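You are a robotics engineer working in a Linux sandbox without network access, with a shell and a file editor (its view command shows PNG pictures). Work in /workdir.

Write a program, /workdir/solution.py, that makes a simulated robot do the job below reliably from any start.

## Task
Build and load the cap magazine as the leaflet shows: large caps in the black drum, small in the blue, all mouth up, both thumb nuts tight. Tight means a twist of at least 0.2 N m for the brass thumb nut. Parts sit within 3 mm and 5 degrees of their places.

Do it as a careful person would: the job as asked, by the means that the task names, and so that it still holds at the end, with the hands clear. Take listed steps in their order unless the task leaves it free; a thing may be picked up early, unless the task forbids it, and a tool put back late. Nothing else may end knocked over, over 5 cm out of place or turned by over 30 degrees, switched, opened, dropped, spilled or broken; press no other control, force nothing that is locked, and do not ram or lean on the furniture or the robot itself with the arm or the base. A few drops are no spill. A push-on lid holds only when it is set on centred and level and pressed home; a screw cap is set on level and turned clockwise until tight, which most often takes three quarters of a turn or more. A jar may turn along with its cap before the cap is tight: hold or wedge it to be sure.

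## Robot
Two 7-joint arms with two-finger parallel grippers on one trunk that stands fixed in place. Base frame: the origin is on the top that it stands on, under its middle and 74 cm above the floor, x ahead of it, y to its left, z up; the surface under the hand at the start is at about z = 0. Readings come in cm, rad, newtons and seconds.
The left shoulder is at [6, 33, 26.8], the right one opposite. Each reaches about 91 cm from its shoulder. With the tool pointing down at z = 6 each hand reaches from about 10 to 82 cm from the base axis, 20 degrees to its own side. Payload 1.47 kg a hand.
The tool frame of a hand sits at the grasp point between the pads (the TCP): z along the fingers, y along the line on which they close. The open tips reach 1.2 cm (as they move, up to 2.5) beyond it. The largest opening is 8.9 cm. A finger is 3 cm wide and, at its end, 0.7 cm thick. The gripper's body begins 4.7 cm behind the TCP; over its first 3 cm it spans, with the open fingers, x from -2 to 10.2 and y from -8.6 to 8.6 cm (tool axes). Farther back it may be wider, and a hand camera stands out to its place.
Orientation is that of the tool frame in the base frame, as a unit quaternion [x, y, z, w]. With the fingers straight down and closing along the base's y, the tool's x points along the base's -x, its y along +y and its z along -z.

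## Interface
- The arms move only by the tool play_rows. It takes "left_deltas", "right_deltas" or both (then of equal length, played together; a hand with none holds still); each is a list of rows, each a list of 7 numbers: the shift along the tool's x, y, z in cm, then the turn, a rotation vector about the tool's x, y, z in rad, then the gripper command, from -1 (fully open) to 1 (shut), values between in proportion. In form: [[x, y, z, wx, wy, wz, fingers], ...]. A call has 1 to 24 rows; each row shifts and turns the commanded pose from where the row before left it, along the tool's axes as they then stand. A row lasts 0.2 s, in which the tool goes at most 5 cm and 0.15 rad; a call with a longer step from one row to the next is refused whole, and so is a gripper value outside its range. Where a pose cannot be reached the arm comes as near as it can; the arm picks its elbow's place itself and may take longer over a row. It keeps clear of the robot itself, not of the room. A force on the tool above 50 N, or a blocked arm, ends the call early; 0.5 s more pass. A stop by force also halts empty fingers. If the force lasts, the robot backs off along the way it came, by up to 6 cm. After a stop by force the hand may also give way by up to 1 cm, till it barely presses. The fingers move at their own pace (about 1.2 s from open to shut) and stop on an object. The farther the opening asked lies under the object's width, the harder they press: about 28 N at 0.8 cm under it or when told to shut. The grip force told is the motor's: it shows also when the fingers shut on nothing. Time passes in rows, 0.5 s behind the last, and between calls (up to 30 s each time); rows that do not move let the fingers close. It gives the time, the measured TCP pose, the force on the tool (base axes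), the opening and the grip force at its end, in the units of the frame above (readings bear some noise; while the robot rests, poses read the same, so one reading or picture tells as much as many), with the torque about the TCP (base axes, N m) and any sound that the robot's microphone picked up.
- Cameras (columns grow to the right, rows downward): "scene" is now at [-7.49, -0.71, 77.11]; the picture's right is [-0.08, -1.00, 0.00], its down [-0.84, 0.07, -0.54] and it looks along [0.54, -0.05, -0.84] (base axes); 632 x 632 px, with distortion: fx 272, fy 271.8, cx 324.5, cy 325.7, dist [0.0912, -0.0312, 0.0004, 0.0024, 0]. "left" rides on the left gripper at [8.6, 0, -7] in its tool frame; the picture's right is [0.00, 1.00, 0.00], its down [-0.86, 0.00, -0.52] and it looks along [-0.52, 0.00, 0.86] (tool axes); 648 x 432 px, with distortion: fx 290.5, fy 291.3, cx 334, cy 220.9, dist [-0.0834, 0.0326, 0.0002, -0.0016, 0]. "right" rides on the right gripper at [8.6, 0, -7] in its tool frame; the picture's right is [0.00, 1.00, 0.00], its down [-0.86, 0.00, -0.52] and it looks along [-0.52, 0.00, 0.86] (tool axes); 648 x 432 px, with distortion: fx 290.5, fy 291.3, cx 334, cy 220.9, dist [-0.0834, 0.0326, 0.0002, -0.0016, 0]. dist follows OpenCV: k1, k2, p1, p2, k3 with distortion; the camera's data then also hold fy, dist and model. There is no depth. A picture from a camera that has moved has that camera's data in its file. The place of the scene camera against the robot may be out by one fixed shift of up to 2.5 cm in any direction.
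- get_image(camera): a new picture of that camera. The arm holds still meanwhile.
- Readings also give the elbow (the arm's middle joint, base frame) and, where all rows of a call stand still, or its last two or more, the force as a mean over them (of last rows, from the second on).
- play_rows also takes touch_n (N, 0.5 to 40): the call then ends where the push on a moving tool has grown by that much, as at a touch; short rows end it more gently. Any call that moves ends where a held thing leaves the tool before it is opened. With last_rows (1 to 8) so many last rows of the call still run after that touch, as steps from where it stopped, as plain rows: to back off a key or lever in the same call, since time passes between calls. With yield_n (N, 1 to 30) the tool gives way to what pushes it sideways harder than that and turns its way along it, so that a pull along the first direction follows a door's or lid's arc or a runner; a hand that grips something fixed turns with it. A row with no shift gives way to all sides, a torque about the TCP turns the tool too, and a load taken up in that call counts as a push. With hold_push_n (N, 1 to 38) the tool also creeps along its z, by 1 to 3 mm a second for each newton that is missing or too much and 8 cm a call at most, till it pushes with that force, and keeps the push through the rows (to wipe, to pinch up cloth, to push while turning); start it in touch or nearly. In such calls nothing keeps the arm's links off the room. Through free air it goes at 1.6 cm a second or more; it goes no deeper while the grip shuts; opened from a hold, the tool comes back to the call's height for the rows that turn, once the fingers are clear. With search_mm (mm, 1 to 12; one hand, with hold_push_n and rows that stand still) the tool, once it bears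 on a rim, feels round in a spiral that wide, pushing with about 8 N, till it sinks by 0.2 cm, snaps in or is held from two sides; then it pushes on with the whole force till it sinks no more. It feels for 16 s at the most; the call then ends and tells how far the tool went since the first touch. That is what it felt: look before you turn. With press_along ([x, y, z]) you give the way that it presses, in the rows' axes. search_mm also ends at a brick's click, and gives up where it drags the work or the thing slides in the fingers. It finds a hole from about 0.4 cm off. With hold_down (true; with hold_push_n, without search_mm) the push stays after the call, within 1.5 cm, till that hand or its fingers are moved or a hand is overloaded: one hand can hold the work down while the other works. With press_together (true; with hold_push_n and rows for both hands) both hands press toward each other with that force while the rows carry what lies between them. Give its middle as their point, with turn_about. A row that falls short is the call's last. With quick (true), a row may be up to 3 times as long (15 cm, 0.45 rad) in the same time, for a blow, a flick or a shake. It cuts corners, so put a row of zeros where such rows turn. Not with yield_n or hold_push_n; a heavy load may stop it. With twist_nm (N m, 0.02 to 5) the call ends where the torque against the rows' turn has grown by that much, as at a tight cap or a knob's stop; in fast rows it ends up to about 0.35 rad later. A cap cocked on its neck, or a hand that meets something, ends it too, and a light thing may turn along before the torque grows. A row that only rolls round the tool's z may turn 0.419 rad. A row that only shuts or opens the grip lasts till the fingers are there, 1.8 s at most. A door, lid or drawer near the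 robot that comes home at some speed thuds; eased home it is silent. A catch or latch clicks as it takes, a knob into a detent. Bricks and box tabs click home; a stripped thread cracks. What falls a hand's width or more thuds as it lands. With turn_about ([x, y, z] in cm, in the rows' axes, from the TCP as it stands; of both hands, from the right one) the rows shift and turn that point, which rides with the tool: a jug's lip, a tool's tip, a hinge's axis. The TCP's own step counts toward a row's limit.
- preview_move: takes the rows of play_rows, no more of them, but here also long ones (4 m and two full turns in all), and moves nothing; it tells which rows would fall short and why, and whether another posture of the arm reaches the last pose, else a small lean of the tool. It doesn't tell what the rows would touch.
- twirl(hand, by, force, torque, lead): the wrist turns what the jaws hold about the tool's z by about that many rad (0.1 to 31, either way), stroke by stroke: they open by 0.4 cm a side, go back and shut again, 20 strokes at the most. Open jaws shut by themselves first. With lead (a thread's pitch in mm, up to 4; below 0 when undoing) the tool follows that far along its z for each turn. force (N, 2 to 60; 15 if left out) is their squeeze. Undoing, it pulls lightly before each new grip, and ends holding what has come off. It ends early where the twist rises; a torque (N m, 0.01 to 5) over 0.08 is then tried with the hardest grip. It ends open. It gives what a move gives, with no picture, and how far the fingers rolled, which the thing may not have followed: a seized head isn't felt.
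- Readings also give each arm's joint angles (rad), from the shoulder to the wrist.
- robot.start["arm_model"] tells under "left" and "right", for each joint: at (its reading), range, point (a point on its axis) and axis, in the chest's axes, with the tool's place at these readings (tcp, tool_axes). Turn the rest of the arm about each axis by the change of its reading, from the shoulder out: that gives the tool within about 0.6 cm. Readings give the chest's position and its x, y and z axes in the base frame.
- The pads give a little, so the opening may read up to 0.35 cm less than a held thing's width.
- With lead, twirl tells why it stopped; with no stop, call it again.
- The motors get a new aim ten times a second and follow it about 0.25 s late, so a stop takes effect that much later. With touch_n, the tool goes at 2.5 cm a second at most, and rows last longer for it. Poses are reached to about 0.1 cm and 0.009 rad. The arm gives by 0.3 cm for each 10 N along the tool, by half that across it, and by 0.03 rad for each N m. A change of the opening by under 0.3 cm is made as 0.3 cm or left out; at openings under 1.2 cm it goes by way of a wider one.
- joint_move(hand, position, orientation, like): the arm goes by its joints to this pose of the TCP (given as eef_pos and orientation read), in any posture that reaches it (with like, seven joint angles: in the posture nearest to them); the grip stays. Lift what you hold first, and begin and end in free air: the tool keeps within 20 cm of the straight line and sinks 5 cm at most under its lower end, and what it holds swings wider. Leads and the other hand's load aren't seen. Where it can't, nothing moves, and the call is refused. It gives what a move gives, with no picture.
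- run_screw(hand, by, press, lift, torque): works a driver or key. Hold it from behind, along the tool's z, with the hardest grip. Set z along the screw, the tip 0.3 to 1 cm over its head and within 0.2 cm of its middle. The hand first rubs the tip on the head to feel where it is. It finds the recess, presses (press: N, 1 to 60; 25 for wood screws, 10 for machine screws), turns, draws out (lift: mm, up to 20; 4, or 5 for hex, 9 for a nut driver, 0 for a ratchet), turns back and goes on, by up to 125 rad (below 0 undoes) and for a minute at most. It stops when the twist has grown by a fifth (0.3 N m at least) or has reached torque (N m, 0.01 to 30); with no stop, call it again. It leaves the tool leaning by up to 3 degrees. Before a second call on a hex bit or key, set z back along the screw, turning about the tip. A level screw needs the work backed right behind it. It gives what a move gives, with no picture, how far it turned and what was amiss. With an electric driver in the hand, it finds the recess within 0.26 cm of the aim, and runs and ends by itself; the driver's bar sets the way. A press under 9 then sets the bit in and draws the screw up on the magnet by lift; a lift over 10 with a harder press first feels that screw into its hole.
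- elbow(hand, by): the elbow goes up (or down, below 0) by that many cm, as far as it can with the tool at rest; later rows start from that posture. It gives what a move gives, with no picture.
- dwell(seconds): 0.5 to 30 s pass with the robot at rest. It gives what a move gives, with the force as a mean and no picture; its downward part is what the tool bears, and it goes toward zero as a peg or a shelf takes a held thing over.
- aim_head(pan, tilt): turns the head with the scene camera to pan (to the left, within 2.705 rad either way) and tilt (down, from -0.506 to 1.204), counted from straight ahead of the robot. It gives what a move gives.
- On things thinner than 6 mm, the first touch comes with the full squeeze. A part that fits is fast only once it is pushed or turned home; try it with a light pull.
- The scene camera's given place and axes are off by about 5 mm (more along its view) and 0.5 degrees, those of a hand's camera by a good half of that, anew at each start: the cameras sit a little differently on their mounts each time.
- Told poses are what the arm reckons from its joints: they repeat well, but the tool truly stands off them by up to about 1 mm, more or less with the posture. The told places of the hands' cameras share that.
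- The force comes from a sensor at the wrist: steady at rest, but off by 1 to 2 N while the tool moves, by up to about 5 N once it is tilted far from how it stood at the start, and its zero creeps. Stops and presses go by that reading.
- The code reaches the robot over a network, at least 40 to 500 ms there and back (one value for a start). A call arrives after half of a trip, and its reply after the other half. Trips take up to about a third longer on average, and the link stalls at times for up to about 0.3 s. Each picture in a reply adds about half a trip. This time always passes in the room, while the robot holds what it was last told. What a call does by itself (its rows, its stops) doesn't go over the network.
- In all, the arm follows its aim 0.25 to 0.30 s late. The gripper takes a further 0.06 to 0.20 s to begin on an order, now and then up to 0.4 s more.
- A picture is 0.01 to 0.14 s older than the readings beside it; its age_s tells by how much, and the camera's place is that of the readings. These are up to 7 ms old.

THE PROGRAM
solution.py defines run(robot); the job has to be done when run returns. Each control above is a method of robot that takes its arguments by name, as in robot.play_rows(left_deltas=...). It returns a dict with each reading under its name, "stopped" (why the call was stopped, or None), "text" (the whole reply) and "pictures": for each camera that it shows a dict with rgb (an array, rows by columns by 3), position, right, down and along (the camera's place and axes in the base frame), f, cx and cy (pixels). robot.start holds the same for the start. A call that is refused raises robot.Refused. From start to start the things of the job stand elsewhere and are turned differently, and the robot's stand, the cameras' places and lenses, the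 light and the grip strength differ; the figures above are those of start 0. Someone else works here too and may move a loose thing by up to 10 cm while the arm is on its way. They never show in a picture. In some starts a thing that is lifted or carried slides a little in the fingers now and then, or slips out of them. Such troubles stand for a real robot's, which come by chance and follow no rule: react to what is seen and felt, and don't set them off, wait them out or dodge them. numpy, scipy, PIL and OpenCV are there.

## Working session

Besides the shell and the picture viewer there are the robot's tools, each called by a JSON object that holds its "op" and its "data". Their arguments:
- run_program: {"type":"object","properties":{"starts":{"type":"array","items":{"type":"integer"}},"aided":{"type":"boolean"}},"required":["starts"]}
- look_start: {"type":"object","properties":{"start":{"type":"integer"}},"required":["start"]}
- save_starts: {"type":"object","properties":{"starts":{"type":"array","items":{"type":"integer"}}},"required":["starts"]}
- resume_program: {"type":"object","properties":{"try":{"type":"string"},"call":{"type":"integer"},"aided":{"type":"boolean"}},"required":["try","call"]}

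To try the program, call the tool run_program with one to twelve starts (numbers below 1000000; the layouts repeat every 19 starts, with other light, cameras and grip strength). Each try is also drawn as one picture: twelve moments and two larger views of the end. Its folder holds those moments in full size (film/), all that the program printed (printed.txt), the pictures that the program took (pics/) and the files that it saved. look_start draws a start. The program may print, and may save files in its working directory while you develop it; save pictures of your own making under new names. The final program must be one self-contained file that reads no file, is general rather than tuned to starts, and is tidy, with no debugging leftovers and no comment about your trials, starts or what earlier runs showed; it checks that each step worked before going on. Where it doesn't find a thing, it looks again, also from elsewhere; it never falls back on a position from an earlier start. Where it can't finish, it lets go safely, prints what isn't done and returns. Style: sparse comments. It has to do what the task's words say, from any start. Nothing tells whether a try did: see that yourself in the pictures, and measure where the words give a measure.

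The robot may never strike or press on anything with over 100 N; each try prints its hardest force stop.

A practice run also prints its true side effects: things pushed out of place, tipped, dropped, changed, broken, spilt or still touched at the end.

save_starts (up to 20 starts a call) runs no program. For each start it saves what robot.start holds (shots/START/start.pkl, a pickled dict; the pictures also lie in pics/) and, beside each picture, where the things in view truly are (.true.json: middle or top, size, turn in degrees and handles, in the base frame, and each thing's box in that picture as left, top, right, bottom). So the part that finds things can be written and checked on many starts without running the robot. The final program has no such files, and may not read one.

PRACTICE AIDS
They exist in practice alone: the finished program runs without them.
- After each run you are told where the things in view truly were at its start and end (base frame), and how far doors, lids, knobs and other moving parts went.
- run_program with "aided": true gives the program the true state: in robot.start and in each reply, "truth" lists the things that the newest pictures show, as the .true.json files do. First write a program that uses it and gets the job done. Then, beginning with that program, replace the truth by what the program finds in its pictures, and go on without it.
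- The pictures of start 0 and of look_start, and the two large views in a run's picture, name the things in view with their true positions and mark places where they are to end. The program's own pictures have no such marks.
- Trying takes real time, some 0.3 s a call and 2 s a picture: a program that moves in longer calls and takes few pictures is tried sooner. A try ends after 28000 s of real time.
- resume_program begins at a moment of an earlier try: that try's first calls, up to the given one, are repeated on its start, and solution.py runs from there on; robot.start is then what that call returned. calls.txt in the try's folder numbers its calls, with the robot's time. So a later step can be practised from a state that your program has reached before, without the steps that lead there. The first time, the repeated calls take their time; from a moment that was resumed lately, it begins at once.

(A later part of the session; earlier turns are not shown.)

{"op": "run_program", "data": {"starts": [20,21,25,29,30,33,34,43,26,32], "aided": true}}

```text
start 20: the program ran to its end; ended at 775 s after 347 calls; force stops 0; side effects: none; picture: runs/026_start20/film.png
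truly, at the start (base frame, cm): black drum middle [40.3, 3.1, 1.3], turned -160.0 degrees; large weld cap middle [11.3, -13.5, 1.0], turned -154.0 degrees; large weld cap middle [37.2, 15.5, 1.0], turned 147.0 degrees; large weld cap middle [7.6, 8.4, 1.0], turned -51.0 degrees; large weld cap middle [12.5, 6.9, 1.0], turned -94.0 degrees; large weld cap middle [30.8, 0.4, 1.0], turned 36.0 degrees; large weld cap middle [26.5, -35.7, 1.0], turned 41.0 degrees; blue drum middle [46.9, -37.0, 1.3], turned -84.0 degrees; small weld cap middle [21.8, -32.8, 0.8], turned -49.0 degrees; small weld cap middle [17.4, -15.3, 0.8], turned 179.0 degrees; small weld cap middle [28.5, -31.6, 0.8], turned 154.0 degrees; small weld cap middle [18.1, -28.4, 0.8], turned -137.0 degrees; small weld cap middle [39.0, -34.8, 0.8], turned 129.0 degrees; clear cover middle [44.6, -17.6, 1.6], turned -95.0 degrees; brass thumb nut middle [16.4, -11.0, 0.9], turned 1.0 degrees; small cap holder middle [22.1, -44.6, 0.7], turned -87.0 degrees
truly, at the end (base frame, cm): black drum middle [30.0, -12.4, 2.7], turned -150.0 degrees; large weld cap middle [26.8, -14.2, 2.7], turned 174.0 degrees; large weld cap middle [33.1, -10.6, 2.7], turned 137.0 degrees; large weld cap middle [30.0, -8.8, 2.7], turned -114.0 degrees; large weld cap middle [26.9, -10.5, 2.7], turned -134.0 degrees; large weld cap middle [33.1, -14.2, 2.7], turned 15.0 degrees; large weld cap middle [30.0, -16.0, 2.7], turned 83.0 degrees; blue drum middle [30.0, -23.6, 2.7], turned -30.0 degrees; small weld cap middle [26.9, -21.8, 2.7], turned -53.0 degrees; small weld cap middle [30.1, -20.0, 2.7], turned 103.0 degrees; small weld cap middle [26.9, -25.4, 2.7], turned -94.0 degrees; small weld cap middle [30.0,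 -27.2, 2.7], turned 141.0 degrees; small weld cap middle [33.2, -25.4, 2.7], turned -168.0 degrees; small weld cap middle [33.2, -21.8, 2.7], turned 153.0 degrees; clear cover middle [30.0, -18.0, 5.6], turned -90.0 degrees; brass thumb nut middle [30.0, -12.4, 5.5], turned -52.0 degrees
The magazine is built and loaded, and both thumb nuts are tight.
t 774.6 troubles {'there is no way to take the small cap': 1}

start 21: the program ran to its end; ended at 850 s after 334 calls; force stops 0; side effects: none; picture: runs/026_start21/film.png
truly, at the start (base frame, cm): black drum middle [45.6, 9.0, 1.3], turned 180.0 degrees; large weld cap middle [22.7, -5.8, 1.0], turned 1.0 degrees; large weld cap middle [45.2, 20.8, 1.0], turned 128.0 degrees; large weld cap middle [37.1, 17.0, 1.0], turned 123.0 degrees; large weld cap middle [35.7, 5.9, 1.0], turned 34.0 degrees; large weld cap middle [14.2, 15.5, 1.0], turned -175.0 degrees; large weld cap middle [14.5, -12.1, 1.0], turned -38.0 degrees; blue drum middle [43.9, -44.4, 1.3], turned 82.0 degrees; small weld cap middle [43.2, -33.1, 0.8], turned -118.0 degrees; small weld cap middle [28.3, -26.9, 0.8], turned -121.0 degrees; small weld cap middle [48.4, -29.0, 0.8], turned -54.0 degrees; small weld cap middle [27.0, -6.8, 0.8], turned 82.0 degrees; small weld cap middle [20.5, -19.1, 0.8], turned -38.0 degrees; small weld cap middle [11.0, -20.7, 0.8], turned -103.0 degrees; clear cover middle [50.6, -11.4, 1.6], turned -102.0 degrees; brass thumb nut middle [22.0, -26.1, 0.9], turned -112.0 degrees
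truly, at the end (base frame, cm): black drum middle [35.0, -7.4, 2.7], turned 150.0 degrees; large weld cap middle [35.0, -11.0, 2.7], turned -31.0 degrees; large weld cap middle [31.8, -5.6, 2.7], turned 112.0 degrees; large weld cap middle [38.1, -5.6, 2.7], turned 111.0 degrees; large weld cap middle [38.1, -9.2, 2.7], turned 17.0 degrees; large weld cap middle [35.0, -3.7, 2.7], turned 120.0 degrees; large weld cap middle [31.8, -9.1, 2.7], turned -49.0 degrees; blue drum middle [35.0, -18.6, 2.7], turned 150.0 degrees; small weld cap middle [38.1, -20.4, 2.7], turned -91.0 degrees; small weld cap middle [35.1, -22.2, 2.7], turned -60.0 degrees; small weld cap middle [31.9, -16.8, 2.7], turned -26.0 degrees; small weld cap middle [35.1, -15.0, 2.7], turned 11.0 degrees; small weld cap middle [38.1, -16.8, 2.7], turned -56.0 degrees; small weld cap middle [31.9, -20.5, 2.7], turned -145.0 degrees; clear cover middle [35.0, -13.0, 5.6], turned -91.0 degrees; brass thumb nut middle [35.0, -7.4, 5.5], turned -168.0 degrees
The magazine is built and loaded, and both thumb nuts are tight.
t 849.8 troubles {'the fingers did not close well on a smal': 1, 'the small cap is not where it was': 1}

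start 25: the program ran to its end; ended at 702 s after 290 calls; force stops 0; side effects: none; picture: runs/026_start25/film.png
truly, at the start (base frame, cm): black drum middle [47.2, 15.5, 1.3], turned -76.0 degrees; large weld cap middle [27.1, 4.7, 1.0], turned 58.0 degrees; large weld cap middle [35.8, 27.0, 1.0], turned -6.0 degrees; large weld cap middle [41.7, 7.0, 1.0], turned 76.0 degrees; large weld cap middle [23.6, -11.1, 1.0], turned 39.0 degrees; large weld cap middle [43.4, -0.3, 1.0], turned 91.0 degrees; blue drum middle [44.4, -30.7, 1.3], turned 161.0 degrees; small weld cap middle [42.5, -22.0, 0.8], turned 162.0 degrees; small weld cap middle [16.6, -16.5, 0.8], turned 47.0 degrees; small weld cap middle [20.7, -27.7, 0.8], turned -35.0 degrees; small weld cap middle [20.0, -15.6, 0.8], turned 44.0 degrees; small weld cap middle [48.8, -42.4, 0.8], turned -29.0 degrees; small weld cap middle [19.4, -8.2, 0.8], turned -152.0 degrees; clear cover middle [51.7, -8.5, 1.6], turned -94.0 degrees; brass thumb nut middle [26.3, -18.5, 0.9], turned 46.0 degrees; brass thumb nut middle [17.1, -0.8, 0.9], turned 67.0 degrees
truly, at the end (base frame, cm): black drum middle [35.0, -2.4, 2.7], turned -89.0 degrees; large weld cap middle [31.9, -0.6, 2.7], turned 46.0 degrees; large weld cap middle [35.0, 1.2, 2.7], turned -105.0 degrees; large weld cap middle [38.2, -0.6, 2.7], turned -40.0 degrees; large weld cap middle [31.9, -4.3, 2.7], turned 59.0 degrees; large weld cap middle [35.1, -6.0, 2.7], turned 29.0 degrees; large weld cap middle [38.2, -4.2, 2.7], turned 45.0 degrees; blue drum middle [35.0, -13.6, 2.7], turned -150.0 degrees; small weld cap middle [38.1, -11.8, 2.7], turned -119.0 degrees; small weld cap middle [38.1, -15.5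, 2.7], turned -31.0 degrees; small weld cap middle [31.9, -11.8, 2.7], turned 3.0 degrees; small weld cap middle [35.0, -17.3, 2.7], turned 17.0 degrees; small weld cap middle [35.1, -10.0, 2.7], turned -169.0 degrees; clear cover middle [35.0, -8.1, 5.6], turned -90.0 degrees; brass thumb nut middle [35.0, -2.4, 5.5], turned 21.0 degrees; brass thumb nut middle [35.0, -13.6, 5.5], turned 15.0 degrees
The magazine is built and loaded, and both thumb nuts are tight.
t 702.1 troubles {}

start 29: the program ran to its end; ended at 744 s after 304 calls; force stops 0; side effects: none; picture: runs/026_start29/film.png
truly, at the start (base frame, cm): black drum middle [51.3, 16.0, 1.3], turned 42.0 degrees; large weld cap middle [27.8, -2.9, 1.0], turned -138.0 degrees; large weld cap middle [39.4, 21.9, 1.0], turned -111.0 degrees; large weld cap middle [27.3, -9.0, 1.0], turned 30.0 degrees; large weld cap middle [20.9, 23.6, 1.0], turned -14.0 degrees; large weld cap middle [14.2, -4.3, 1.0], turned -88.0 degrees; large weld cap middle [20.3, 7.9, 1.0], turned -132.0 degrees; blue drum middle [45.8, -28.1, 1.3], turned -67.0 degrees; small weld cap middle [28.3, -42.7, 0.8], turned -136.0 degrees; small weld cap middle [18.2, -11.3, 0.8], turned 80.0 degrees; small weld cap middle [13.0, -15.7, 0.8], turned -111.0 degrees; small weld cap middle [12.7, -25.1, 0.8], turned 72.0 degrees; small weld cap middle [22.8, -9.7, 0.8], turned -56.0 degrees; small weld cap middle [21.8, -5.4, 0.8], turned -121.0 degrees; clear cover middle [51.6, -5.5, 1.6], turned -85.0 degrees; brass thumb nut middle [21.5, 0.9, 0.9], turned -170.0 degrees
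truly, at the end (base frame, cm): black drum middle [35.0, -2.4, 2.7], turned 28.0 degrees; large weld cap middle [35.2, 1.2, 2.7], turned 145.0 degrees; large weld cap middle [31.9, -4.1, 2.7], turned -129.0 degrees; large weld cap middle [32.0, -0.5, 2.7], turned -14.0 degrees; large weld cap middle [38.2, -0.7, 2.7], turned 0.0 degrees; large weld cap middle [34.9, -6.1, 2.7], turned -29.0 degrees; large weld cap middle [38.1, -4.3, 2.7], turned -161.0 degrees; blue drum middle [35.0, -13.6, 2.7], turned -31.0 degrees; small weld cap middle [31.9, -11.8, 2.7], turned 50.0 degrees; small weld cap middle [38.1, -15.5, 2.7], turned -53.0 degrees; small weld cap middle [34.9, -17.2, 2.7], turned 82.0 degrees; small weld cap middle [38.1, -11.9, 2.7], turned -91.0 degrees; small weld cap middle [35.1, -10.0, 2.7], turned -134.0 degrees; clear cover middle [35.0, -8.0, 5.6], turned -90.0 degrees; brass thumb nut middle [35.0, -2.4, 5.5], turned 157.0 degrees; brass thumb nut middle [35.0, -13.6, 5.5], turned -77.0 degrees
The magazine is built and loaded, and both thumb nuts are tight.
t 743.7 troubles {'the large cap is not where it was': 2}

start 30: the program ran to its end; ended at 732 s after 319 calls; force stops 0; side effects: none; picture: runs/026_start30/film.png
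truly, at the start (base frame, cm): black drum middle [47.9, 20.6, 1.3], turned -6.0 degrees; large weld cap middle [42.9, 11.7, 1.0], turned 11.0 degrees; large weld cap middle [20.4, 1.6, 1.0], turned -6.0 degrees; large weld cap middle [13.0, -2.8, 1.0], turned -96.0 degrees; large weld cap middle [20.0, 19.8, 1.0], turned -11.0 degrees; large weld cap middle [36.1, 22.2, 1.0], turned 180.0 degrees; large weld cap middle [20.7, 8.5, 1.0], turned 174.0 degrees; blue drum middle [51.9, -27.7, 1.3], turned -152.0 degrees; small weld cap middle [23.9, -16.4, 0.8], turned -146.0 degrees; small weld cap middle [26.8, 6.9, 0.8], turned 128.0 degrees; small weld cap middle [24.4, -12.0, 0.8], turned -24.0 degrees; small weld cap middle [14.7, -13.1, 0.8], turned -11.0 degrees; small weld cap middle [37.2, -25.0, 0.8], turned 143.0 degrees; small weld cap middle [25.8, -38.6, 0.8], turned -57.0 degrees; clear cover middle [49.5, -2.8, 1.6], turned -77.0 degrees; brass thumb nut middle [14.4, -19.9, 0.9], turned 108.0 degrees
truly, at the end (base frame, cm): black drum middle [35.0, 2.6, 2.7], turned -30.0 degrees; large weld cap middle [38.1, 0.8, 2.7], turned 14.0 degrees; large weld cap middle [35.0, -0.9, 2.7], turned -30.0 degrees; large weld cap middle [35.0, 6.2, 2.7], turned -121.0 degrees; large weld cap middle [31.9, 4.5, 2.7], turned -74.0 degrees; large weld cap middle [38.2, 4.4, 2.7], turned 164.0 degrees; large weld cap middle [31.9, 0.9, 2.7], turned 171.0 degrees; blue drum middle [35.0, -8.6, 2.7], turned -90.0 degrees; small weld cap middle [31.9, -6.8, 2.7], turned -153.0 degrees; small weld cap middle [35.0, -5.0, 2.8], turned 44.0 degrees; small weld cap middle [38.1, -6.7, 2.7], turned -25.0 degrees; small weld cap middle [38.1, -10.4, 2.7], turned -67.0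 degrees; small weld cap middle [31.9, -10.4, 2.7], turned 179.0 degrees; small weld cap middle [35.0, -12.2, 2.7], turned 33.0 degrees; clear cover middle [35.1, -3.0, 5.6], turned -90.0 degrees; brass thumb nut middle [35.0, -8.6, 5.5], turned 69.0 degrees
The magazine is built and loaded, and both thumb nuts are tight.
t 732.0 troubles {}

start 33: the program ran to its end; ended at 815 s after 313 calls; force stops 0; side effects: none; picture: runs/026_start33/film.png
truly, at the start (base frame, cm): black drum middle [51.1, 15.8, 1.3], turned 174.0 degrees; large weld cap middle [16.4, 20.1, 1.0], turned 65.0 degrees; large weld cap middle [21.0, 10.3, 1.0], turned -106.0 degrees; large weld cap middle [26.8, 24.4, 1.0], turned 175.0 degrees; large weld cap middle [45.1, 7.5, 1.0], turned 101.0 degrees; large weld cap middle [19.6, -5.7, 1.0], turned 49.0 degrees; large weld cap middle [20.0, 3.6, 1.0], turned 71.0 degrees; blue drum middle [46.6, -29.0, 1.3], turned -23.0 degrees; small weld cap middle [35.8, -28.0, 0.8], turned 76.0 degrees; small weld cap middle [11.9, -15.4, 0.8], turned -158.0 degrees; small weld cap middle [30.4, -39.0, 0.8], turned 50.0 degrees; small weld cap middle [22.6, -0.6, 0.8], turned 62.0 degrees; small weld cap middle [41.0, -41.6, 0.8], turned 151.0 degrees; small weld cap middle [21.7, -23.8, 0.8], turned -144.0 degrees; clear cover middle [49.4, -7.0, 1.6], turned -95.0 degrees; brass thumb nut middle [40.3, 10.3, 0.9], turned -152.0 degrees
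truly, at the end (base frame, cm): black drum middle [35.0, -2.4, 2.7], turned 150.0 degrees; large weld cap middle [35.0, 1.2, 2.7], turned 22.0 degrees; large weld cap middle [38.1, -0.6, 2.7], turned -123.0 degrees; large weld cap middle [31.9, -0.6, 2.7], turned 142.0 degrees; large weld cap middle [38.1, -4.2, 2.7], turned 108.0 degrees; large weld cap middle [35.0, -6.0, 2.7], turned 19.0 degrees; large weld cap middle [31.9, -4.2, 2.7], turned 42.0 degrees; blue drum middle [35.0, -13.6, 2.7], turned 31.0 degrees; small weld cap middle [38.1, -11.8, 2.7], turned 108.0 degrees; small weld cap middle [38.1, -15.4, 2.7], turned -90.0 degrees; small weld cap middle [34.9, -10.0, 2.7], turned 49.0 degrees; small weld cap middle [35.0, -17.2, 2.7], turned -163.0 degrees; small weld cap middle [31.9, -11.8, 2.7], turned -152.0 degrees; clear cover middle [35.0, -8.0, 5.6], turned -90.0 degrees; brass thumb nut middle [35.0, -13.6, 5.5], turned 176.0 degrees; brass thumb nut middle [35.0, -2.4, 5.5], turned -179.0 degrees
The magazine is built and loaded, and both thumb nuts are tight.
t 814.7 troubles {}

start 34: the program ran to its end; ended at 959 s after 359 calls; force stops 0; side effects: none; picture: runs/026_start34/film.png
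truly, at the start (base frame, cm): black drum middle [45.1, 22.5, 1.3], turned 141.0 degrees; large weld cap middle [29.2, 32.1, 1.0], turned 118.0 degrees; large weld cap middle [22.8, 7.1, 1.0], turned -164.0 degrees; large weld cap middle [15.7, 28.5, 1.0], turned -122.0 degrees; large weld cap middle [5.8, 12.2, 1.0], turned -101.0 degrees; large weld cap middle [18.3, 3.9, 1.0], turned 95.0 degrees; large weld cap middle [10.6, -3.6, 1.0], turned 159.0 degrees; blue drum middle [46.1, -32.2, 1.3], turned -157.0 degrees; small weld cap middle [11.4, -15.6, 0.8], turned 89.0 degrees; small weld cap middle [35.8, -19.1, 0.8], turned -72.0 degrees; small weld cap middle [10.1, -25.0, 0.8], turned -92.0 degrees; small weld cap middle [36.8, -34.0, 0.8], turned 152.0 degrees; small weld cap middle [16.5, -25.9, 0.8], turned 84.0 degrees; clear cover middle [43.9, -4.3, 1.6], turned -76.0 degrees; brass thumb nut middle [21.0, -13.0, 0.9], turned -31.0 degrees; brass thumb nut middle [16.4, -6.5, 0.9], turned 62.0 degrees
truly, at the end (base frame, cm): black drum middle [30.0, 2.6, 2.7], turned 151.0 degrees; large weld cap middle [33.2, 0.9, 2.7], turned 116.0 degrees; large weld cap middle [30.0, 6.2, 2.7], turned 138.0 degrees; large weld cap middle [26.9, 4.3, 2.7], turned -135.0 degrees; large weld cap middle [33.1, 4.4, 2.7], turned -61.0 degrees; large weld cap middle [30.0, -1.0, 2.7], turned 82.0 degrees; large weld cap middle [26.9, 0.8, 2.7], turned 156.0 degrees; blue drum middle [30.0, -8.6, 2.7], turned -91.0 degrees; small weld cap middle [30.1, -5.0, 2.7], turned -72.0 degrees; small weld cap middle [33.1, -10.4, 2.7], turned 168.0 degrees; clear cover middle [30.0, -3.0, 5.6], turned -90.0 degrees; brass thumb nut middle [30.0, 2.6, 5.5], turned -56.0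 degrees; brass thumb nut middle [30.0, -8.6, 5.5], turned 10.0 degrees
The magazine is built and loaded, and both thumb nuts are tight.
t 958.7 troubles {'slip': 1}

start 43: the program ran to its end; ended at 725 s after 302 calls; force stops 0; side effects: none; picture: runs/026_start43/film.png
truly, at the start (base frame, cm): black drum middle [49.6, 14.7, 1.3], turned 93.0 degrees; large weld cap middle [36.3, 16.1, 1.0], turned 28.0 degrees; large weld cap middle [33.0, 28.7, 1.0], turned -63.0 degrees; large weld cap middle [26.5, 1.4, 1.0], turned -176.0 degrees; large weld cap middle [29.7, 32.8, 1.0], turned 15.0 degrees; large weld cap middle [23.9, -13.2, 1.0], turned 81.0 degrees; large weld cap middle [18.3, -4.2, 1.0], turned -144.0 degrees; blue drum middle [52.7, -27.1, 1.3], turned 104.0 degrees; clear cover middle [50.5, -4.1, 1.6], turned -79.0 degrees; brass thumb nut middle [37.3, 37.3, 0.9], turned -74.0 degrees; brass thumb nut middle [40.8, 14.6, 0.9], turned -137.0 degrees; large cap holder middle [28.5, 19.5, 0.8], turned -90.0 degrees; small cap holder middle [28.5, -25.5, 0.7], turned -90.0 degrees; leaflet middle [70.7, -1.3, 13.3], turned -89.0 degrees
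truly, at the end (base frame, cm): black drum middle [35.0, 2.6, 2.7], turned 90.0 degrees; large weld cap middle [31.9, 0.8, 2.7], turned 15.0 degrees; large weld cap middle [31.8, 4.4, 2.7], turned -74.0 degrees; large weld cap middle [38.1, 0.8, 2.7], turned 134.0 degrees; large weld cap middle [35.0, 6.2, 2.7], turned -14.0 degrees; large weld cap middle [35.0, -1.0, 2.7], turned 114.0 degrees; large weld cap middle [38.1, 4.4, 2.7], turned -163.0 degrees; blue drum middle [35.0, -8.6, 2.7], turned 150.0 degrees; small weld cap middle [35.0, -5.0, 2.7], turned 108.0 degrees; small weld cap middle [31.9, -10.4, 2.7], turned -69.0 degrees; small weld cap middle [38.1, -6.8, 2.7], turned 34.0 degrees; small weld cap middle [31.9, -6.8, 2.7], turned -122.0 degrees; small weld cap middle [35.0, -12.3, 2.7], turned -174.0 degrees; small weld cap middle [38.2, -10.4, 2.7], turned -6.0 degrees; clear cover middle [35.0, -3.1, 5.6], turned -90.0 degrees; brass thumb nut middle [35.0, -8.6, 5.5], turned -156.0 degrees
The magazine is built and loaded, and both thumb nuts are tight.
t 725.2 troubles {}

start 26: the program ran to its end; ended at 896 s after 352 calls; force stops 0; side effects: none; picture: runs/026_start26/film.png
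truly, at the start (base frame, cm): black drum middle [48.6, 27.3, 1.3], turned -38.0 degrees; large weld cap middle [37.7, 29.2, 1.0], turned -156.0 degrees; large weld cap middle [36.9, 38.9, 1.0], turned -158.0 degrees; large weld cap middle [20.0, -6.8, 1.0], turned 152.0 degrees; large weld cap middle [21.5, 8.5, 1.0], turned 68.0 degrees; large weld cap middle [16.0, 10.7, 1.0], turned 86.0 degrees; blue drum middle [48.5, -11.3, 1.3], turned -171.0 degrees; small weld cap middle [15.8, -22.4, 0.8], turned 166.0 degrees; small weld cap middle [9.4, -6.3, 0.8], turned 23.0 degrees; small weld cap middle [15.8, -3.3, 0.8], turned 13.0 degrees; small weld cap middle [24.7, -25.9, 0.8], turned -11.0 degrees; small weld cap middle [33.9, 20.8, 0.8], turned 151.0 degrees; small weld cap middle [43.8, -25.9, 0.8], turned -123.0 degrees; clear cover middle [49.2, 7.5, 1.6], turned -90.0 degrees; brass thumb nut middle [23.2, 14.0, 0.9], turned 124.0 degrees; brass thumb nut middle [26.8, 1.9, 0.9], turned -123.0 degrees
truly, at the end (base frame, cm): black drum middle [35.0, 12.6, 2.7], turned -90.0 degrees; large weld cap middle [31.9, 10.8, 2.7], turned 163.0 degrees; large weld cap middle [31.9, 14.4, 2.7], turned 160.0 degrees; large weld cap middle [38.2, 14.4, 2.7], turned -177.0 degrees; large weld cap middle [35.0, 9.0, 2.7], turned 87.0 degrees; large weld cap middle [38.1, 10.9, 2.7], turned 114.0 degrees; large weld cap middle [35.0, 16.2, 2.7], turned 35.0 degrees; blue drum middle [35.0, 1.4, 2.7], turned -149.0 degrees; small weld cap middle [38.1, -0.4, 2.7], turned -121.0 degrees; small weld cap middle [31.9, 3.2, 2.7], turned 11.0 degrees; small weld cap middle [35.0, 5.0, 2.7], turned -32.0 degrees; small weld cap middle [35.1, -2.2, 2.7], turned -57.0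 degrees; small weld cap middle [32.0, -0.5, 2.7], turned 120.0 degrees; small weld cap middle [38.2, 3.3, 2.7], turned -109.0 degrees; clear cover middle [34.9, 7.0, 5.6], turned -90.0 degrees; brass thumb nut middle [35.0, 1.4, 5.5], turned 84.0 degrees
The magazine is built and loaded, and both thumb nuts are tight.
t 895.9 troubles {'the blue drum is not where it was': 1, 'slip': 2}

start 32: the program ran to its end; ended at 908 s after 385 calls; force stops 0; side effects: none; picture: runs/026_start32/film.png
truly, at the start (base frame, cm): black drum middle [71.5, -15.4, 1.3], turned -26.0 degrees; large weld cap middle [75.5, 21.6, 1.0], turned 26.0 degrees; large weld cap middle [81.7, -0.9, 1.0], turned 142.0 degrees; large weld cap middle [83.3, 20.4, 1.0], turned -82.0 degrees; large weld cap middle [62.4, 12.9, 1.0], turned -169.0 degrees; large weld cap middle [71.5, -0.7, 1.0], turned -151.0 degrees; large weld cap middle [61.2, 20.0, 1.0], turned -9.0 degrees; blue drum middle [29.0, 24.9, 1.3], turned -88.0 degrees; small weld cap middle [45.0, 10.6, 0.8], turned 56.0 degrees; small weld cap middle [18.9, 6.3, 0.8], turned 48.0 degrees; small weld cap middle [41.1, 10.8, 0.8], turned -49.0 degrees; small weld cap middle [62.0, 7.1, 0.8], turned -126.0 degrees; small weld cap middle [36.4, -16.2, 0.8], turned 11.0 degrees; small weld cap middle [45.1, 16.0, 0.8], turned -175.0 degrees; clear cover middle [52.2, -16.4, 1.6], turned 178.0 degrees; brass thumb nut middle [67.6, 18.8, 0.9], turned 22.0 degrees
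truly, at the end (base frame, cm): black drum middle [57.6, -0.1, 2.7], turned -2.0 degrees; large weld cap middle [55.9, 3.1, 2.7], turned -8.0 degrees; large weld cap middle [59.5, 3.0, 2.7], turned 76.0 degrees; large weld cap middle [59.4, -3.2, 2.7], turned -148.0 degrees; large weld cap middle [54.0, 0.0, 2.7], turned -179.0 degrees; large weld cap middle [61.2, -0.2, 2.7], turned -33.0 degrees; large weld cap middle [55.7, -3.1, 2.7], turned -23.0 degrees; blue drum middle [46.4, 0.0, 2.7], turned -120.0 degrees; small weld cap middle [49.9, -0.1, 2.7], turned 44.0 degrees; small weld cap middle [44.6, 3.1, 2.7], turned 16.0 degrees; small weld cap middle [48.1, -3.2, 2.7], turned -60.0 degrees; small weld cap middle [42.7, 0.0, 2.7], turned 152.0 degrees; small weld cap middle [48.2, 3.1, 2.7], turned 32.0 degrees; small weld cap middle [44.6, -3.2, 2.7], turned 173.0 degrees; clear cover middle [52.0, 0.0, 5.6], turned 180.0 degrees; brass thumb nut middle [46.4, 0.0, 5.5], turned -25.0 degrees
The magazine is built and loaded, and both thumb nuts are tight.
t 908.1 troubles {'the large cap is not where it was': 1, 'slip': 1, 'the fingers did not close well on a smal': 1}
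```

```bash
cd /workdir; ls; ls runs | tail -20; wc -l src/*; cat build.sh
```

```text
__pycache__
build.sh
exp_head.py
geo1.py
geo2.py
geo3.py
geo4.py
kin0.py
lg.sh
mont.py
off.py
pics
runs
shots
solution.py
src
start0
sub.py
tmp
vis0.py
024_start79
024_start80
024_start82
024_start85
024_start86
024_start87
024_start90
024_start93
024_start94
025_start1
026_start20
026_start21
026_start25
026_start26
026_start29
026_start30
026_start32
026_start33
026_start34
026_start43
   91 src/a_geometry.py
  112 src/b_parts.py
  170 src/c_vision.py
  254 src/d_finding.py
  290 src/e_arm.py
  178 src/f_table.py
  149 src/g_moves.py
  139 src/h_survey.py
  267 src/i_handle.py
  178 src/j_job.py
  113 src/z_dev.py
 1941 total
#!/bin/bash
# build.sh [final | exp file]
cd /workdir
cat src/[a-y]_*.py > solution.py
if [ "$1" != final ]; then cat src/z_dev.py >> solution.py; [ -n "$1" ] && cat "$1" >> solution.py; fi
python -m py_compile solution.py && wc -l solution.py
```

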